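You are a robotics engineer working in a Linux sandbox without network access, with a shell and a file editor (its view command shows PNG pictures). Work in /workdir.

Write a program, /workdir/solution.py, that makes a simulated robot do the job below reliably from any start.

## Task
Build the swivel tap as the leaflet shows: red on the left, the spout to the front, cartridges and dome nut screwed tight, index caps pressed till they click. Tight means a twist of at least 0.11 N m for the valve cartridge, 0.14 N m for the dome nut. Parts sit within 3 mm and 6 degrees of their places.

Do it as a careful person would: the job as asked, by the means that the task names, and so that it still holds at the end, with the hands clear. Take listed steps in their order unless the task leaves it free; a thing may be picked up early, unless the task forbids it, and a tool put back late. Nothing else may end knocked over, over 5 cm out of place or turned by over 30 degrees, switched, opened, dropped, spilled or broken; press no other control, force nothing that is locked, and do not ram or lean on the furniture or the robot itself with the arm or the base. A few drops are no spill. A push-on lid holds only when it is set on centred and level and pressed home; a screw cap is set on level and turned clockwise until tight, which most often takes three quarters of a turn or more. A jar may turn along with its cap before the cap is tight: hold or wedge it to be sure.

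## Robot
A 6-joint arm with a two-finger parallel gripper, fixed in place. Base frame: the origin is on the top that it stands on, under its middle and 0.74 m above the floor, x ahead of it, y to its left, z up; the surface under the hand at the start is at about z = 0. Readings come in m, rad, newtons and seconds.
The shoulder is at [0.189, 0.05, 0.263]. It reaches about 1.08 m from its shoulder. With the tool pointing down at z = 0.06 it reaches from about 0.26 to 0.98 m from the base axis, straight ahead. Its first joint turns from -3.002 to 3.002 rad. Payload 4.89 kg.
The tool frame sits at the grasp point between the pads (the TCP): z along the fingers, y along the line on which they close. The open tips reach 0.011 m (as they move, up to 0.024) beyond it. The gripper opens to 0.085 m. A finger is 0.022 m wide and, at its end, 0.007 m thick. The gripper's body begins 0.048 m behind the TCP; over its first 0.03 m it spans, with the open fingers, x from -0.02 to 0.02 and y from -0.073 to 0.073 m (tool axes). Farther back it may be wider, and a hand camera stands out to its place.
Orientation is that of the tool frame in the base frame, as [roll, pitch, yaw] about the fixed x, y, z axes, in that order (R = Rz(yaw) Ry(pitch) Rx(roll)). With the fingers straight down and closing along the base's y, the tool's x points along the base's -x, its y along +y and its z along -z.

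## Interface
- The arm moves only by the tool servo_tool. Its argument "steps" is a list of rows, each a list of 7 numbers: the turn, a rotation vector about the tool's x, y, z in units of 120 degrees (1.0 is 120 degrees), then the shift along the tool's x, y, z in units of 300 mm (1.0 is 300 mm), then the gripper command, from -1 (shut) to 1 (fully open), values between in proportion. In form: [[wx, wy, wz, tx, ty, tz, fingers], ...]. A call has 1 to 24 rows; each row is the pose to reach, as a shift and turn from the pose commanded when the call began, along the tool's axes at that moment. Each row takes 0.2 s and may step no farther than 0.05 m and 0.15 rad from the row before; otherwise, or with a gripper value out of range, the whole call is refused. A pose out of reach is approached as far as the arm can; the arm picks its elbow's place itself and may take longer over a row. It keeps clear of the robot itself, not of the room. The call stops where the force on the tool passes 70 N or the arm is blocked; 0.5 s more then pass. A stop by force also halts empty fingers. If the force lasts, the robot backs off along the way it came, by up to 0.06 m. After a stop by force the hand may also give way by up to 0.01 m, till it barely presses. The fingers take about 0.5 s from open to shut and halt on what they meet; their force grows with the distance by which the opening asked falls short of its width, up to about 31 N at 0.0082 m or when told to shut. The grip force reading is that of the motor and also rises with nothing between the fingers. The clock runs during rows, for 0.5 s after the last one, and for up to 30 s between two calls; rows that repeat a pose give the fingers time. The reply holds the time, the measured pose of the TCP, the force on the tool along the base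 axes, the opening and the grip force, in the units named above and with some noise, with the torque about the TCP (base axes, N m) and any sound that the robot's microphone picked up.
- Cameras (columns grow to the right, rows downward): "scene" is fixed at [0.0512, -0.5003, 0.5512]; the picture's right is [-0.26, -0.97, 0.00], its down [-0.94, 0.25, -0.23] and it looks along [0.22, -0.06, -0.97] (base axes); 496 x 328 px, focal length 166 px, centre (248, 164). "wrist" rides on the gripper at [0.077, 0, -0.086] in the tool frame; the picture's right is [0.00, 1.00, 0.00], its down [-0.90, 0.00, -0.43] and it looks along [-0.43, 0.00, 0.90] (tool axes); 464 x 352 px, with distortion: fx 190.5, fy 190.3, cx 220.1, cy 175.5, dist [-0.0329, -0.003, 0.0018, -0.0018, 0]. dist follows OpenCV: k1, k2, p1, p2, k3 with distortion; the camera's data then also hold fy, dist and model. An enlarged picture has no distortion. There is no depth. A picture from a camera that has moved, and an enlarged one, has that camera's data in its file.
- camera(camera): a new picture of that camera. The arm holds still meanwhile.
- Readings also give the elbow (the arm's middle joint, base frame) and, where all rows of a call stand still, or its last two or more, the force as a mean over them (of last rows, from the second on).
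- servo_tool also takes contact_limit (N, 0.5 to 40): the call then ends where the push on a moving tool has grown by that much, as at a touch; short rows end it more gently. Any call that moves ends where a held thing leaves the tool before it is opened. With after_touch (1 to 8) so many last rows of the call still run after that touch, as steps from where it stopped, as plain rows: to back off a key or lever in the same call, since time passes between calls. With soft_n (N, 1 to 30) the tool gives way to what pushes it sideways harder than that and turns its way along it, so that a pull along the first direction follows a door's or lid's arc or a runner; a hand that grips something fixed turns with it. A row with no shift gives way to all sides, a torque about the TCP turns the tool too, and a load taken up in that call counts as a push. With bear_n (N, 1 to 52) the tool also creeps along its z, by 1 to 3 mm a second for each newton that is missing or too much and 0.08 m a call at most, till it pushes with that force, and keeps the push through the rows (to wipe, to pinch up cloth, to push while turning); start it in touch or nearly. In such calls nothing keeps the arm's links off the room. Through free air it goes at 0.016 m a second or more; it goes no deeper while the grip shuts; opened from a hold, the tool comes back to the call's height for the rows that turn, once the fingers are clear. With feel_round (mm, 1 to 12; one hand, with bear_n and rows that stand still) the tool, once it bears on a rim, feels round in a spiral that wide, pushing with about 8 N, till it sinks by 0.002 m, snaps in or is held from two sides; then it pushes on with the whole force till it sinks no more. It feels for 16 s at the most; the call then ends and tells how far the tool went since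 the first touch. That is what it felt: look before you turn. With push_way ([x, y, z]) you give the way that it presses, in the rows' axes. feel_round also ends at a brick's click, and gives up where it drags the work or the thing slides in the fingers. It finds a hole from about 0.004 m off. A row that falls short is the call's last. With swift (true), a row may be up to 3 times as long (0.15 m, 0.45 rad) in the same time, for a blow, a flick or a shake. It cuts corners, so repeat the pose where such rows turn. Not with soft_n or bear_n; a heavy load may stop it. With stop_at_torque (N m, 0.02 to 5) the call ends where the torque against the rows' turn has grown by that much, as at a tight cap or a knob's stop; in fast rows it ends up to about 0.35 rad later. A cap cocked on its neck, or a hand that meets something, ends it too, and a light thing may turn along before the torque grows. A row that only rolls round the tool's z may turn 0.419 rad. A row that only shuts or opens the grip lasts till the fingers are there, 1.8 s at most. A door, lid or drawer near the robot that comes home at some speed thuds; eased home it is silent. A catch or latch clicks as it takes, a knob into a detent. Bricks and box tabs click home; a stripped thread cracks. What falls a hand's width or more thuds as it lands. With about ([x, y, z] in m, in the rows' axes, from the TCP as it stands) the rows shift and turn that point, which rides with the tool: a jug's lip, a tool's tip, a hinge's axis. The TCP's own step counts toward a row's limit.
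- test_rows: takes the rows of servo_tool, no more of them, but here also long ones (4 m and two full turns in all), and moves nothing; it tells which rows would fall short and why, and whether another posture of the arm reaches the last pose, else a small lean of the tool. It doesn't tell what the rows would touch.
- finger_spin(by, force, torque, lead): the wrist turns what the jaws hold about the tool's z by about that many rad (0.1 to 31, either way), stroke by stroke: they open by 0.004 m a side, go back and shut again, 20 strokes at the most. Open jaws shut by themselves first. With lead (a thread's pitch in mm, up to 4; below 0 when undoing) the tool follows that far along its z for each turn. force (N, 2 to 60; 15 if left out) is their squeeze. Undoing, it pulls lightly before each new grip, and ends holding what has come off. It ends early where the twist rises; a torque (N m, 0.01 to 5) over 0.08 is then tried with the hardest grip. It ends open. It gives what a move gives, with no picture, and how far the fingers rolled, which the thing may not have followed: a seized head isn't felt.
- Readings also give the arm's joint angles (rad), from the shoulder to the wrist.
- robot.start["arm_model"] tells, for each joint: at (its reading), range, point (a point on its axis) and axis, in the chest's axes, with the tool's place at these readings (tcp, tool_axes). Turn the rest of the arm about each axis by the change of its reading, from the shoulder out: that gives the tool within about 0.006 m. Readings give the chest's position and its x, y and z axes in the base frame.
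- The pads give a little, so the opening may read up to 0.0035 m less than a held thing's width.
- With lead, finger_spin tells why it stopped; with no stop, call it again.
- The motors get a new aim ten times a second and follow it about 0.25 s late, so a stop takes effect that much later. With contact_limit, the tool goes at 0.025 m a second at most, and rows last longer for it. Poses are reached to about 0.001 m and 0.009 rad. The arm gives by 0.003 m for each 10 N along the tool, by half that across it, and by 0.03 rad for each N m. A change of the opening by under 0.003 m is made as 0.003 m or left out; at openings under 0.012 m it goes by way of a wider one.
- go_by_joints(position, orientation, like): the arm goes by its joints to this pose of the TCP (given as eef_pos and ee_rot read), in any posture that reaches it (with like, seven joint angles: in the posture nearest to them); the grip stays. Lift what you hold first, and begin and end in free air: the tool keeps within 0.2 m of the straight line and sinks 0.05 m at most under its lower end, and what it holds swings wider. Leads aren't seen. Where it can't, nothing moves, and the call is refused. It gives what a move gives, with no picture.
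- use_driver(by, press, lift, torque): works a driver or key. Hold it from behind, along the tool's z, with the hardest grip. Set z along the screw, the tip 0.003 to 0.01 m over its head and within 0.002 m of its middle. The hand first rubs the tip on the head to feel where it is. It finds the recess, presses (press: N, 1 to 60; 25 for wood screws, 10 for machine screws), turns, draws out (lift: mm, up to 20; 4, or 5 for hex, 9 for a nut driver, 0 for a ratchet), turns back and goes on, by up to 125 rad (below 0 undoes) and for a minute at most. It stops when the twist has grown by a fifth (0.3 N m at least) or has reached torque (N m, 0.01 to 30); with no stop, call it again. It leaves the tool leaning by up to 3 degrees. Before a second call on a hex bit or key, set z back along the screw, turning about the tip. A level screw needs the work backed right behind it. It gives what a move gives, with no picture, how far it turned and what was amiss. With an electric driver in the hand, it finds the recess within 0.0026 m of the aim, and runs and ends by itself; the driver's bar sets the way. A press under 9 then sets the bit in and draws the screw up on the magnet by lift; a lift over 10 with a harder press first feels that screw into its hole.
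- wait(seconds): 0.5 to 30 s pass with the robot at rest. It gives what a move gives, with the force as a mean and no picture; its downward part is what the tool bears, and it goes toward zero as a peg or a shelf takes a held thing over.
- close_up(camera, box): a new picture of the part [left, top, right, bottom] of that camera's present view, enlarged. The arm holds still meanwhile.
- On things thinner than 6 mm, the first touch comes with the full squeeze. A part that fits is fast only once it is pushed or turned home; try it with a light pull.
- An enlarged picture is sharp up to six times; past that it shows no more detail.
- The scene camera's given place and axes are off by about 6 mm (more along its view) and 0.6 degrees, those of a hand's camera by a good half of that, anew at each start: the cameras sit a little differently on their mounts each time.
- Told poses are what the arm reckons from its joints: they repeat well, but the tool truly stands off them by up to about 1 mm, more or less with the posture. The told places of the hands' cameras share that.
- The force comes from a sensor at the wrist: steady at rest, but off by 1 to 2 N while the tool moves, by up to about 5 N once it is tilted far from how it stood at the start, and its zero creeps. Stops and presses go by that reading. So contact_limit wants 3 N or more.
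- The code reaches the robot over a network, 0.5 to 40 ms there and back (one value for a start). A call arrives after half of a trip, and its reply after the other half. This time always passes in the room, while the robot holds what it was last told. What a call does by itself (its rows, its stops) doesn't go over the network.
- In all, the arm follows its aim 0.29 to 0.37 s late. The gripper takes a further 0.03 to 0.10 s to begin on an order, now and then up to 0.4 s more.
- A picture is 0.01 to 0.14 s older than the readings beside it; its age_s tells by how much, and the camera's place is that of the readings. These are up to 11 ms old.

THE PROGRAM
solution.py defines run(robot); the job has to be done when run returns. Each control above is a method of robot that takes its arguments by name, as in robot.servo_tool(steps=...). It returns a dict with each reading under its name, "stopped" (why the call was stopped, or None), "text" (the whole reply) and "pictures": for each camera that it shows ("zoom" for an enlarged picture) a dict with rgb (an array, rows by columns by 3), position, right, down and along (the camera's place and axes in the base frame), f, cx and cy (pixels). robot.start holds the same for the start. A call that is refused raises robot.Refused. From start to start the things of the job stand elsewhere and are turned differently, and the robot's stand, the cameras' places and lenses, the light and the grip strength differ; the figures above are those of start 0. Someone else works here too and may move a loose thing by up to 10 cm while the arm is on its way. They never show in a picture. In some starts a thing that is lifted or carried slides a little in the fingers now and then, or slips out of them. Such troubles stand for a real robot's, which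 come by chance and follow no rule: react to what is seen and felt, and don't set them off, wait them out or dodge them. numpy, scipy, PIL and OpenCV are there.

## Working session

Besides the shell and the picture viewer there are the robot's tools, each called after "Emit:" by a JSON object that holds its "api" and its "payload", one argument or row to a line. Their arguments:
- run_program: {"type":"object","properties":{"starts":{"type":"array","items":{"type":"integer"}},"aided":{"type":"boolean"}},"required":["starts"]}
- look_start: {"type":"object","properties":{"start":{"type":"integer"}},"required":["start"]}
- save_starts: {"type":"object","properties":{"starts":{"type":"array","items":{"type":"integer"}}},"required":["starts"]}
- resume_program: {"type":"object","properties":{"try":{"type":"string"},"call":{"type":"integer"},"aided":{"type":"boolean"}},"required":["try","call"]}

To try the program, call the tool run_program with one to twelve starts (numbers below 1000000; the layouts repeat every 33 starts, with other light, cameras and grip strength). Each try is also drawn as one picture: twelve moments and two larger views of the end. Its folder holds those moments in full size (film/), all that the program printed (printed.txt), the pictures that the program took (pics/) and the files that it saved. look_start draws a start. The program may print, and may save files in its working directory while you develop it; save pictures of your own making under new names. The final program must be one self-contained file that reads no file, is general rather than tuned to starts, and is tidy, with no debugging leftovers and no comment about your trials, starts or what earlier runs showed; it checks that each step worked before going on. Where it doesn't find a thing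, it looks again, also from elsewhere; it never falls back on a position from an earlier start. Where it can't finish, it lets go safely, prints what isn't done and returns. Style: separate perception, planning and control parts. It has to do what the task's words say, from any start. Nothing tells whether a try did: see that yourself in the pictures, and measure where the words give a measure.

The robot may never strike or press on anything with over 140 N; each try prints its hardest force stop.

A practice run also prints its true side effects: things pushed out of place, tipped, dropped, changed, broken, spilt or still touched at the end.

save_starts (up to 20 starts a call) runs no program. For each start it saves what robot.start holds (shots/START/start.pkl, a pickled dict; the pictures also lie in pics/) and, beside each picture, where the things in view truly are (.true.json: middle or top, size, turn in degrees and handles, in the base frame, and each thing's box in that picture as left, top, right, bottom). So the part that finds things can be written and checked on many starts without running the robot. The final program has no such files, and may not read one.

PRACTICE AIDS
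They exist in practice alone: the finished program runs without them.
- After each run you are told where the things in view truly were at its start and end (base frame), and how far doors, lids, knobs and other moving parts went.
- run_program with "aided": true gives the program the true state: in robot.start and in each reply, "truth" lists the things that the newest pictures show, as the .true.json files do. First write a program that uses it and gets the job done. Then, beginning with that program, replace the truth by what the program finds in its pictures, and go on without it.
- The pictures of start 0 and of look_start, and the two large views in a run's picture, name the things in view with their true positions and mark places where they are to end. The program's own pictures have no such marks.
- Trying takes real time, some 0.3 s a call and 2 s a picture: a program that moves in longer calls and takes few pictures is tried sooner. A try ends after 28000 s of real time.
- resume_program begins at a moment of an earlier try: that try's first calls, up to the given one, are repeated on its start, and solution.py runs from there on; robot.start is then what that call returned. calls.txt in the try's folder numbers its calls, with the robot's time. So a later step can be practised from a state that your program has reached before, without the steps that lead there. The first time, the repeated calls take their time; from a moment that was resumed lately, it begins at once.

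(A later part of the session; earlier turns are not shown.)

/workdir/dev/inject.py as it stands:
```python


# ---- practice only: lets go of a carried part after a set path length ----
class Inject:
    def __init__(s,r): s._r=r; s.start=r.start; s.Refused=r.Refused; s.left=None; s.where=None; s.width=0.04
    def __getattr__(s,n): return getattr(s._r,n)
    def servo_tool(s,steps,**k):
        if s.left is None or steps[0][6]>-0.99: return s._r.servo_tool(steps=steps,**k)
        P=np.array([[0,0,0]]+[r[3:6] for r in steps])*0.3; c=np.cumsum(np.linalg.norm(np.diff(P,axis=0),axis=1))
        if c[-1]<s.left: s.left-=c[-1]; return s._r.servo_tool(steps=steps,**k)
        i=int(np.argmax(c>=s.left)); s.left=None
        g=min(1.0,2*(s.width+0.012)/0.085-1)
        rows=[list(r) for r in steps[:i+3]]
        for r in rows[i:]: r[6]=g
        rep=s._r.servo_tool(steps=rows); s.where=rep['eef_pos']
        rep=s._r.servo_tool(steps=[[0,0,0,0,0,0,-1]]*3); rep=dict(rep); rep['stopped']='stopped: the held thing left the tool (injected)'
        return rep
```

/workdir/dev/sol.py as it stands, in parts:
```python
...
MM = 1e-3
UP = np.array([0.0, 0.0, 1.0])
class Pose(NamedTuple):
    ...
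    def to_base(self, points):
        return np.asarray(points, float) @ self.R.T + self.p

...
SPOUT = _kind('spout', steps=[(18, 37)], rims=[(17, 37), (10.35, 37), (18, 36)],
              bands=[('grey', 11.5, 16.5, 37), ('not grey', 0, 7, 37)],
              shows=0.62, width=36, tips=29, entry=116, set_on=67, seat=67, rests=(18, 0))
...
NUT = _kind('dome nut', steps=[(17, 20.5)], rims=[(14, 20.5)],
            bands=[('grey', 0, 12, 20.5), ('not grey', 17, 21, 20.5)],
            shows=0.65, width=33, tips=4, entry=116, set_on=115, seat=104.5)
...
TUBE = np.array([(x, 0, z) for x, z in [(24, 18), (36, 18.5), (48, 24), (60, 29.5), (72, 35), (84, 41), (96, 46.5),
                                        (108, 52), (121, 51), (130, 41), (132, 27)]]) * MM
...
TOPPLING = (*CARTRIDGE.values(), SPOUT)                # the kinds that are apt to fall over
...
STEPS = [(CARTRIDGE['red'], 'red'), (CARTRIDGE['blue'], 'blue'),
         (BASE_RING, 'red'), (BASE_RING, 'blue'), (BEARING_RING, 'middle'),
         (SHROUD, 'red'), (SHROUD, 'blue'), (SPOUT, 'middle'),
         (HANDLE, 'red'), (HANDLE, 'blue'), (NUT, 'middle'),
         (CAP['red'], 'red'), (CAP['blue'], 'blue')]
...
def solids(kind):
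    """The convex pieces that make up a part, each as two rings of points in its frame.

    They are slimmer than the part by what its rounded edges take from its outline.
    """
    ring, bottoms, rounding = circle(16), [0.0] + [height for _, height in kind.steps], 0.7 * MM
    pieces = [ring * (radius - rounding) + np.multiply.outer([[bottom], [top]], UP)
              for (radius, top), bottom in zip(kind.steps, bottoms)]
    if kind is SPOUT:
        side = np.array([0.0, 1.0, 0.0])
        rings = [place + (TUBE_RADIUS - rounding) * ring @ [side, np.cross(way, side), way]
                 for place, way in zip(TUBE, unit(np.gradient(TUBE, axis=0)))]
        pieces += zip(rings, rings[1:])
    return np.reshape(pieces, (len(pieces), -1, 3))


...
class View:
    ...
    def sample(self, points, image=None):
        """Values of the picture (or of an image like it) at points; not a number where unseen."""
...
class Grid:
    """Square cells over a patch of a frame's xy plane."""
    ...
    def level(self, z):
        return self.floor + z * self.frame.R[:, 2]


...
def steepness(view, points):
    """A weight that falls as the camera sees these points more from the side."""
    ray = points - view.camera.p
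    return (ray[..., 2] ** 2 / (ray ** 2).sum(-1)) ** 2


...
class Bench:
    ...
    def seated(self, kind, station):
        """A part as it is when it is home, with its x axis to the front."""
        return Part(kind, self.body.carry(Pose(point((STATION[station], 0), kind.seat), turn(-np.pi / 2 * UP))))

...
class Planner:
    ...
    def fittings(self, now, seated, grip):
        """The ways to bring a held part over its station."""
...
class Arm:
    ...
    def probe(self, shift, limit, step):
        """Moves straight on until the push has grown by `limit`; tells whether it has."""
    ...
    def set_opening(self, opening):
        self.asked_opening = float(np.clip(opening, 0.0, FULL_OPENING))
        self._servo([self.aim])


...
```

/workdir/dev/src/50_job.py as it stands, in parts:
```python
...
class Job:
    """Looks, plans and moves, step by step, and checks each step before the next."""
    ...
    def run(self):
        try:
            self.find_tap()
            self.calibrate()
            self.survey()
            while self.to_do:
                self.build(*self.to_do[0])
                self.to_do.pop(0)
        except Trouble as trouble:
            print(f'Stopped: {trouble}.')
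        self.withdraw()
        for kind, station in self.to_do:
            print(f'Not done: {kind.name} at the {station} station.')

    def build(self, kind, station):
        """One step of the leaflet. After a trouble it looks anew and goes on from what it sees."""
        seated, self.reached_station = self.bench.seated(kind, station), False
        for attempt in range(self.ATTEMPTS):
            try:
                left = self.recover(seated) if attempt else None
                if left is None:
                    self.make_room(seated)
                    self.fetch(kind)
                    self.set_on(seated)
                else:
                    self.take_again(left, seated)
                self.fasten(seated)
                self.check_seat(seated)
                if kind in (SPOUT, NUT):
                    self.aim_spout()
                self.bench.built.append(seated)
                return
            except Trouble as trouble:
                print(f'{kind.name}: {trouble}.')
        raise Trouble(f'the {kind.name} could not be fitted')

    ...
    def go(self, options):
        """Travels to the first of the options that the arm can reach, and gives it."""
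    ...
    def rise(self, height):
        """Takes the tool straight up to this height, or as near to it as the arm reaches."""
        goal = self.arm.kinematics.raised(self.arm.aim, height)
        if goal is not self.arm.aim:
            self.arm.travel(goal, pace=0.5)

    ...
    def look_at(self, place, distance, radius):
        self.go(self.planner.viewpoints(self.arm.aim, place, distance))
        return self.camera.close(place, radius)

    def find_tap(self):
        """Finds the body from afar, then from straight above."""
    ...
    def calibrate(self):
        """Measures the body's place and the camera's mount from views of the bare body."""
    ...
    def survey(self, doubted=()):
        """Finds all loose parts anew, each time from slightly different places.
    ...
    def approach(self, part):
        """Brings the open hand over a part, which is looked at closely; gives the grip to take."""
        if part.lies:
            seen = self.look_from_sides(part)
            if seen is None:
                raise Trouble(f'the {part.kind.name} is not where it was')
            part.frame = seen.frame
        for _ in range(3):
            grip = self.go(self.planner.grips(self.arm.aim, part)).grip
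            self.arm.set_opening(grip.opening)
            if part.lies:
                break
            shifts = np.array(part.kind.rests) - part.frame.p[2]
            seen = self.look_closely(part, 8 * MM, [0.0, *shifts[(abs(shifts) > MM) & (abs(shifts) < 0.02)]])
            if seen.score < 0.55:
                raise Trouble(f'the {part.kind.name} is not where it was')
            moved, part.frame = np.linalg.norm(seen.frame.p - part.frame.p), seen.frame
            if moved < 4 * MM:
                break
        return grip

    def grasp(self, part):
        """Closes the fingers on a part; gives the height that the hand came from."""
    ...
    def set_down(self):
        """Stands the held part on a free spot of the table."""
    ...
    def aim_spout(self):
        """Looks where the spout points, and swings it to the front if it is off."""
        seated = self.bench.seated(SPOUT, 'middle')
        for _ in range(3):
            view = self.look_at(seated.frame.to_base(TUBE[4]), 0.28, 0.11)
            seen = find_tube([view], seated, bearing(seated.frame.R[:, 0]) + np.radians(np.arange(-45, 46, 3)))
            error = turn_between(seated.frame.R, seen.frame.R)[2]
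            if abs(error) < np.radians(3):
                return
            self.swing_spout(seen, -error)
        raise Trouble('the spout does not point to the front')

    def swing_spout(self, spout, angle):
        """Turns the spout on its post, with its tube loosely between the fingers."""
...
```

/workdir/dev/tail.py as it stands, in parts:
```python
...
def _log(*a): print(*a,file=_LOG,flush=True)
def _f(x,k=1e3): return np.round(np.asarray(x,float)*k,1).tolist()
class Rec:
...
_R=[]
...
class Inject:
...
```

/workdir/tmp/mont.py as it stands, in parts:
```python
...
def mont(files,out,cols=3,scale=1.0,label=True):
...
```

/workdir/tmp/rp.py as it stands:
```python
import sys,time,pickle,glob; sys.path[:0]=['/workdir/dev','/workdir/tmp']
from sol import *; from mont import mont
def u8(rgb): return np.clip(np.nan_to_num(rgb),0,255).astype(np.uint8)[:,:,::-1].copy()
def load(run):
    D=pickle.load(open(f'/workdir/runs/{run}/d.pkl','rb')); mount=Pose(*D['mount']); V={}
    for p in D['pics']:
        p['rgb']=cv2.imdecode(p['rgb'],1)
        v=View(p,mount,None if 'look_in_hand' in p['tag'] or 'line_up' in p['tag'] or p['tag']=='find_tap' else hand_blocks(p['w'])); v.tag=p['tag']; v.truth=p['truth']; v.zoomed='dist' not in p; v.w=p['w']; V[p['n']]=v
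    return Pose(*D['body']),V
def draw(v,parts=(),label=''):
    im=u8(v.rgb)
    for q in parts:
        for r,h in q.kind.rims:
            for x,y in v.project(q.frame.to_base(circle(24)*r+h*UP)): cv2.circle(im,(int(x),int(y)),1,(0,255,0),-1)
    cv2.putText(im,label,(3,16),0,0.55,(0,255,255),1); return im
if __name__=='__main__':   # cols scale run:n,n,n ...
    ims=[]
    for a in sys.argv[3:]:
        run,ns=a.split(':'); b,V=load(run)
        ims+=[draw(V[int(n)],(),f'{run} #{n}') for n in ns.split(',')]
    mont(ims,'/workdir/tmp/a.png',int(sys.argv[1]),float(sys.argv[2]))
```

```bash
cd /workdir; python3 - <<'E'
p='dev/src/50_job.py'; s=open(p).read()
s=s.replace('''                self.to_do.pop(0)
        except''','''                self.to_do.pop(0)
            self.aim_spout()
        except''')
s=s.replace("if kind in (SPOUT, NUT):\n                    self.aim_spout()","if kind is SPOUT:\n                    self.aim_spout()")
s=s.replace('''        for _ in range(3):
            view = self.look_at(seated.frame.to_base(TUBE[4]), 0.28, 0.11)''','''        for allowed in np.radians([1.3, 1.8, 2.3, 2.8]):
            view = self.look_at(seated.frame.to_base(TUBE[4]), 0.28, 0.11)''')
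s=s.replace('''            if abs(error) < np.radians(3):
                return
            self.swing_spout(seen, -error)''','''            if abs(error) < allowed:
                return
            self.swing_spout(seen, -error - np.sign(error) * np.radians(1))    # the fingers have play''')
open(p,'w').write(s)
E
cat > dev/exp_round.py <<'E'


def run(robot):
    inj=Inject(robot); robot=Rec(inj); _R[:]=[robot]; job=Job(robot); rng=np.random.default_rng(int(abs(robot.start['eef_pos'][0])*1e5)+1)
    try:
        job.find_tap(); job.calibrate(); job.survey(); B=job.bench
        for part in [p for p in B.loose if p.kind not in TOPPLING]:
            try:
                h=job.grasp(part); inj.left=left=rng.uniform(0.08,0.26); inj.width=job.load.grip.width
                B.loose.remove(part); job.arm.probe(0.04*UP,15,8*MM); job.rise(h)
                st=[s for k,s in STEPS if k is part.kind][0]
                job.go(job.planner.fittings(job.arm.aim,B.seated(part.kind,st),job.load.grip))
                if inj.left is not None: inj.left=None; job.set_down()
            except Trouble as e: pass
            inj.left=None; job.load=None; job.arm.set_opening(0.04); job.rise(0.2)
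            _log('DROP',part.kind.name,_f(part.frame.p),int(left*1e3),_f(inj.where or 0)); inj.where=None
        n=len(robot.pics); job.survey(); T={}
        for p in robot.pics[n:]:
            for u in p['truth'] or []: T[tuple(np.round(u['centre'],2))]=u
        for u in T.values(): _log('END',u['name'],u['centre'],u['tilt'])
        print('found',len(B.loose),[(u['name'],u['centre'][2],u['tilt']) for u in T.values() if (u['tilt']>5 or u['centre'][2]>0.016) and not any(w in u['name'] for w in ('cartr','spout','leaf','stand'))])
    except Exception: _log(_tb.format_exc()); print(_tb.format_exc()[-600:])
    finally:
        b=job.bench.body
        _pk.dump(dict(pics=robot.pics,body=None if b is None else tuple(b),mount=tuple(job.camera.mount)),open('d.pkl','wb'))
E
cd dev; cat trace.py inject.py exp_round.py > tail.py; ./build.sh tail.py
```

```text
2223 ../solution.py
```

Emit:
{"api": "run_program", "payload": {
  "starts": [34,37,38,39,44,45],
  "aided": true
}}

```text
start 34: the program ran to its end; ended at 431 s after 305 calls; force stops 0; side effects: none; picture: runs/029_start34/film.png
truly, at the start (base frame, m): base ring middle [0.366, 0.0, 0.005], turned 94.0 degrees; valve shroud middle [0.683, 0.019, 0.015], turned 44.0 degrees; fluted handle middle [0.651, -0.279, 0.012], turned -154.0 degrees; base ring middle [0.569, -0.311, 0.005], turned 130.0 degrees; valve shroud middle [0.481, -0.319, 0.015], turned -100.0 degrees; fluted handle middle [0.743, -0.289, 0.012], turned 139.0 degrees; bearing ring middle [0.775, 0.023, 0.005], turned -28.0 degrees; swivel spout middle [0.213, -0.238, 0.048], turned -155.0 degrees; valve cartridge middle [0.32, -0.287, 0.041], turned -175.0 degrees; index cap middle [0.55, -0.223, 0.006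], turned -136.0 degrees; valve cartridge middle [0.375, -0.282, 0.041], turned -175.0 degrees; index cap middle [0.423, -0.201, 0.006], turned 87.0 degrees; dome nut middle [0.355, -0.129, 0.01], turned -21.0 degrees
truly, at the end (base frame, m): 
found 12 []

start 37: the program ran to its end; ended at 426 s after 291 calls; force stops 0; side effects: none; picture: runs/029_start37/film.png
truly, at the start (base frame, m): base ring middle [0.621, -0.314, 0.005], turned -133.0 degrees; valve shroud middle [0.819, -0.268, 0.015], turned -158.0 degrees; fluted handle middle [0.842, -0.354, 0.012], turned -7.0 degrees; base ring middle [0.568, -0.434, 0.005], turned -39.0 degrees; valve shroud middle [0.569, -0.115, 0.015], turned -80.0 degrees; fluted handle middle [0.845, -0.17, 0.012], turned 0.0 degrees; bearing ring middle [0.937, -0.211, 0.005], turned -106.0 degrees; swivel spout middle [0.205, -0.287, 0.048], turned -174.0 degrees; valve cartridge middle [0.289, -0.369, 0.041], turned 165.0 degrees; index cap middle [0.526, -0.295, 0.006], turned -34.0 degrees; valve cartridge middle [0.342, -0.383, 0.041], turned 165.0 degrees; index cap middle [0.481, -0.359, 0.006], turned -150.0 degrees; dome nut middle [0.3, -0.194, 0.01], turned 137.0 degrees; peg stand middle [0.269, -0.364, 0.027], turned 165.0 degrees; leaflet middle [0.623, -0.603, 0.133], turned -179.0 degrees
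truly, at the end (base frame, m): 
found 12 []

start 38: the program ran to its end; ended at 326 s after 245 calls; force stops 0; side effects: none; picture: runs/029_start38/film.png
truly, at the start (base frame, m): base ring middle [0.113, 0.356, 0.005], turned 105.0 degrees; valve shroud middle [0.137, 0.67, 0.015], turned 118.0 degrees; fluted handle middle [0.432, 0.811, 0.012], turned -98.0 degrees; base ring middle [0.355, 0.792, 0.005], turned -119.0 degrees; valve shroud middle [0.404, 0.509, 0.015], turned 26.0 degrees; fluted handle middle [0.342, 0.684, 0.012], turned 37.0 degrees; bearing ring middle [0.162, 0.81, 0.005], turned 152.0 degrees; swivel spout middle [0.364, 0.155, 0.048], turned -37.0 degrees; valve cartridge middle [0.359, 0.272, 0.041], turned -58.0 degrees; index cap middle [0.338, 0.527, 0.006], turned -71.0 degrees; valve cartridge middle [0.33, 0.318, 0.041], turned -58.0 degrees; index cap middle [0.338, 0.453, 0.006], turned -82.0 degrees; dome nut middle [0.181, 0.373, 0.01], turned -125.0 degrees
truly, at the end (base frame, m): 
found 13 []

start 39: the program ran to its end; ended at 404 s after 287 calls; force stops 0; side effects: none; picture: runs/029_start39/film.png
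truly, at the start (base frame, m): base ring middle [0.455, 0.268, 0.005], turned -31.0 degrees; valve shroud middle [0.639, 0.164, 0.015], turned -127.0 degrees; fluted handle middle [0.45, 0.369, 0.012], turned 53.0 degrees; base ring middle [0.795, 0.317, 0.005], turned -8.0 degrees; valve shroud middle [0.394, 0.089, 0.015], turned 53.0 degrees; fluted handle middle [0.56, 0.381, 0.012], turned -39.0 degrees; bearing ring middle [0.841, 0.48, 0.005], turned 165.0 degrees; swivel spout middle [0.354, -0.085, 0.048], turned -109.0 degrees; valve cartridge middle [0.464, -0.044, 0.041], turned -130.0 degrees; index cap middle [0.591, 0.086, 0.006], turned -160.0 degrees; valve cartridge middle [0.499, -0.002, 0.041], turned -130.0 degrees; index cap middle [0.652, 0.077, 0.006], turned -120.0 degrees; dome nut middle [0.385, 0.012, 0.01], turned -113.0 degrees; peg stand middle [0.451, -0.059, 0.027], turned -130.0 degrees; masking tape roll middle [0.451, -0.409, 0.012], turned -135.0 degrees
truly, at the end (base frame, m): base ring middle [0.491, 0.347, 0.005], turned 12.0 degrees; valve shroud middle [0.703, 0.393, 0.015], turned -98.0 degrees; fluted handle middle [0.42, 0.387, 0.012], turned 37.0 degrees; base ring middle [0.795, 0.318, 0.005], turned -2.0 degrees; valve shroud middle [0.303, -0.003, 0.015], turned -143.0 degrees; fluted handle middle [0.54, 0.377, 0.012], turned 48.0 degrees; bearing ring middle [0.784, 0.377, 0.019], turned -7.0 degrees; swivel spout middle [0.354, -0.085, 0.048], turned -109.0 degrees; valve cartridge middle [0.464, -0.044, 0.041], turned -130.0 degrees; valve cartridge middle [0.499, -0.002, 0.041], turned -130.0 degrees; dome nut middle [0.391, 0.022, 0.01], turned -120.0 degrees; masking tape roll middle [0.451, -0.409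, 0.012], turned -135.0 degrees; peg stand middle [0.451, -0.059, 0.027], turned -130.0 degrees
found 11 [('valve shroud', 0.015, 180), ('bearing ring', 0.019, 90)]

start 44: the program ran to its end; ended at 387 s after 269 calls; force stops 0; side effects: none; picture: runs/029_start44/film.png
truly, at the start (base frame, m): base ring middle [0.634, -0.078, 0.005], turned 92.0 degrees; valve shroud middle [0.49, -0.342, 0.015], turned -151.0 degrees; fluted handle middle [0.62, 0.021, 0.012], turned -107.0 degrees; base ring middle [0.838, -0.316, 0.005], turned -146.0 degrees; valve shroud middle [0.406, -0.21, 0.015], turned 17.0 degrees; fluted handle middle [0.896, -0.1, 0.012], turned -3.0 degrees; bearing ring middle [0.877, -0.241, 0.005], turned 82.0 degrees; swivel spout middle [0.208, -0.312, 0.048], turned -147.0 degrees; valve cartridge middle [0.32, -0.346, 0.041], turned -167.0 degrees; index cap middle [0.562, -0.32, 0.006], turned 156.0 degrees; valve cartridge middle [0.374, -0.334, 0.041], turned -167.0 degrees; index cap middle [0.618, -0.246, 0.006], turned -107.0 degrees; dome nut middle [0.374, -0.136, 0.01], turned -177.0 degrees; leaflet middle [0.565, -0.538, 0.133], turned -180.0 degrees; peg stand middle [0.301, -0.351, 0.027], turned -167.0 degrees
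truly, at the end (base frame, m): base ring middle [0.825, -0.168, 0.005], turned 152.0 degrees; valve shroud middle [0.544, -0.293, 0.015], turned -136.0 degrees; fluted handle middle [0.614, 0.011, 0.012], turned -108.0 degrees; base ring middle [0.814, -0.289, 0.005], turned -143.0 degrees; valve shroud middle [0.208, -0.286, 0.022], turned 60.0 degrees; fluted handle middle [0.821, -0.113, 0.012], turned -29.0 degrees; bearing ring middle [0.837, -0.218, 0.005], turned 77.0 degrees; swivel spout middle [0.207, -0.313, 0.047], turned -145.0 degrees; valve cartridge middle [0.32, -0.346, 0.041], turned -167.0 degrees; valve cartridge middle [0.374, -0.334, 0.041], turned -167.0 degrees; dome nut middle [0.352, -0.14, 0.01], turned 150.0 degrees; masking tape roll middle [0.08, -0.558, 0.012], turned -180.0 degrees; peg stand middle [0.301, -0.351, 0.027], turned -167.0 degrees
found 12 [('valve shroud', 0.022, 98), ('index cap', 0.009, 90)]

start 45: the program ran to its end; ended at 394 s after 301 calls; force stops 0; side effects: none; picture: runs/029_start45/film.png
truly, at the start (base frame, m): base ring middle [0.417, -0.117, 0.005], turned -117.0 degrees; valve shroud middle [0.596, -0.031, 0.015], turned -20.0 degrees; fluted handle middle [0.777, -0.375, 0.012], turned 135.0 degrees; base ring middle [0.844, -0.172, 0.005], turned -105.0 degrees; valve shroud middle [0.515, -0.427, 0.015], turned -125.0 degrees; fluted handle middle [0.369, -0.237, 0.012], turned -90.0 degrees; bearing ring middle [0.719, -0.224, 0.005], turned -164.0 degrees; swivel spout middle [0.157, -0.369, 0.048], turned -155.0 degrees; valve cartridge middle [0.263, -0.418, 0.041], turned -175.0 degrees; index cap middle [0.549, -0.345, 0.006], turned -99.0 degrees; valve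 cartridge middle [0.318, -0.413, 0.041], turned -175.0 degrees; index cap middle [0.395, -0.322, 0.006], turned 163.0 degrees; dome nut middle [0.281, -0.256, 0.01], turned 137.0 degrees
truly, at the end (base frame, m): base ring middle [0.455, -0.131, 0.005], turned -109.0 degrees; valve shroud middle [0.665, -0.038, 0.015], turned -34.0 degrees; fluted handle middle [0.767, -0.359, 0.012], turned 137.0 degrees; base ring middle [0.755, -0.191, 0.005], turned -110.0 degrees; valve shroud middle [0.549, -0.331, 0.015], turned -137.0 degrees; fluted handle middle [0.368, -0.226, 0.012], turned -126.0 degrees; bearing ring middle [0.73, -0.225, 0.005], turned -173.0 degrees; swivel spout middle [0.157, -0.369, 0.048], turned -155.0 degrees; valve cartridge middle [0.263, -0.418, 0.041], turned -175.0 degrees; index cap middle [0.515, -0.302, 0.006], turned -77.0 degrees; valve cartridge middle [0.318, -0.413, 0.041], turned -175.0 degrees; index cap middle [0.363, -0.467, 0.009], turned -44.0 degrees; dome nut middle [0.334, -0.25, 0.01], turned 142.0 degrees; masking tape roll middle [0.03, -0.608, 0.012], turned -180.0 degrees; peg stand middle [0.243, -0.42, 0.027], turned -175.0 degrees
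found 12 [('valve shroud', 0.015, 180), ('index cap', 0.009, 90)]
```

```bash
cd /workdir; for d in runs/029_*; do echo == $d; grep -h '^DROP\|^END' $d/log.txt | grep -v 'cartr\|spout\|leaf\|stand\|masking' | cut -c1-100 | awk '/^DROP/{printf "%s; ", $0; next}{print}' | sed 's/DROP //g' | cut -c1-900 ; done 2>/dev/null | grep -v 'END.* 0$' | head -40; for d in runs/029_*; do echo $d $(grep -c '^END' $d/log.txt); done
```

```text
== runs/029_start34
base ring [568.8, -310.6, 0.0] 163 [640.2, -182.8, 155.4]; shroud [480.4, -319.0, 0.0] 164 [592.1, -203.7, 156.5]; dome nut [354.1, -128.3, 0.0] 164 [516.3, -121.1, 158.4]; shroud [683.1, 18.7, 0.0] 86 [679.4, -49.9, 151.8]; base ring [365.4, -0.4, 0.0] 253 [598.4, -87.9, 160.5]; bearing ring [774.9, 23.0, 0.0] 148 [658.7, -70.8, 157.3]; handle [650.7, -279.0, 0.0] 205 [675.4, -117.4, 177.4]; red cap [549.5, -223.2, 0.0] 152 [666.2, -126.8, 173.3]; handle [742.9, -289.1, 0.0] 121 [703.5, -186.9, 153.4]; blue cap [422.4, -200.7, 0.0] 256 0.0; 
== runs/029_start37
shroud [820.2, -267.2, 0.0] 149 [689.2, -222.3, 180.5]; base ring [569.3, -433.5, 0.0] 177 [659.2, -253.4, 165.6]; bearing ring [937.9, -210.9, 0.0] 103 [853.3, -212.1, 131.7]; dome nut [300.1, -194.0, 0.0] 168 [471.0, -207.2, 152.1]; base ring [622.1, -312.6, 0.0] 204 [675.9, -219.7, 173.7]; shroud [569.9, -115.2, 0.0] 115 [632.0, -174.7, 156.9]; red cap [526.6, -294.2, 0.0] 153 [616.0, -248.6, 153.8]; handle [846.2, -169.1, 0.0] 225 [676.6, -218.2, 178.0]; blue cap [482.0, -359.1, 0.0] 139 [522.0, -229.4, 172.5]; handle [842.8, -354.0, 0.0] 197 [687.5, -227.0, 173.5]; 
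== runs/029_start38
shroud [135.9, 671.6, 0.0] 105 [168.0, 654.0, 144.3]; shroud [403.8, 511.0, 0.0] 145 [310.8, 569.0, 152.8]; bearing ring [160.8, 811.1, 0.0] 213 [209.3, 588.0, 168.3]; handle [342.0, 685.7, 0.0] 122 [248.3, 642.2, 163.0]; base ring [354.1, 794.0, 0.0] 177 [244.8, 660.3, 162.0]; handle [431.4, 812.7, 0.0] 178 [278.0, 680.9, 161.4]; base ring [112.6, 356.8, 0.0] 222 [202.8, 589.1, 166.2]; dome nut [180.6, 373.7, 0.0] 131 0.0; red cap [336.2, 529.0, 0.0] 131 0.0; blue cap [337.5, 453.8, 0.0] 150 [217.1, 475.6, 177.6]; 
== runs/029_start39
END valve shroud [0.303, -0.003, 0.015] 180
END bearing ring [0.784, 0.377, 0.019] 90
== runs/029_start44
END valve shroud [0.208, -0.286, 0.022] 98
END index cap [0.544, -0.24, 0.009] 90
== runs/029_start45
END valve shroud [0.665, -0.038, 0.015] 180
END index cap [0.363, -0.467, 0.009] 90
runs/029_start34 0
runs/029_start37 0
runs/029_start38 0
runs/029_start39 17
runs/029_start44 17
runs/029_start45 17
```

```bash
cd /workdir/tmp; cat > t57.py <<'E'
from rp import *
ims=[]
for run in sys.argv[1:]:
    b,V=load(run); S=[v for n,v in V.items() if v.zoomed and v.tag=='survey'][6:]
    g=Grid(b,(0.55,0.32),0.0012)
    tot=0;wt=0
    for v in S:
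        rgb=v.sample(g.level(0.012)); w=steepness(v,g.floor)**12*np.isfinite(rgb[...,0]); tot=tot+np.nan_to_num(rgb)*w[...,None]; wt=wt+w
    im=u8(tot/np.maximum(wt,1e-9)[...,None])[::-1].copy(); cv2.putText(im,run,(3,16),0,0.55,(0,255,255),1); ims.append(im)
mont(ims,'/workdir/tmp/a.png',2,1.0)
E
python3 t57.py 029_start34 029_start37 029_start38 029_start39 029_start44 029_start45
```

```text
(no output)
```

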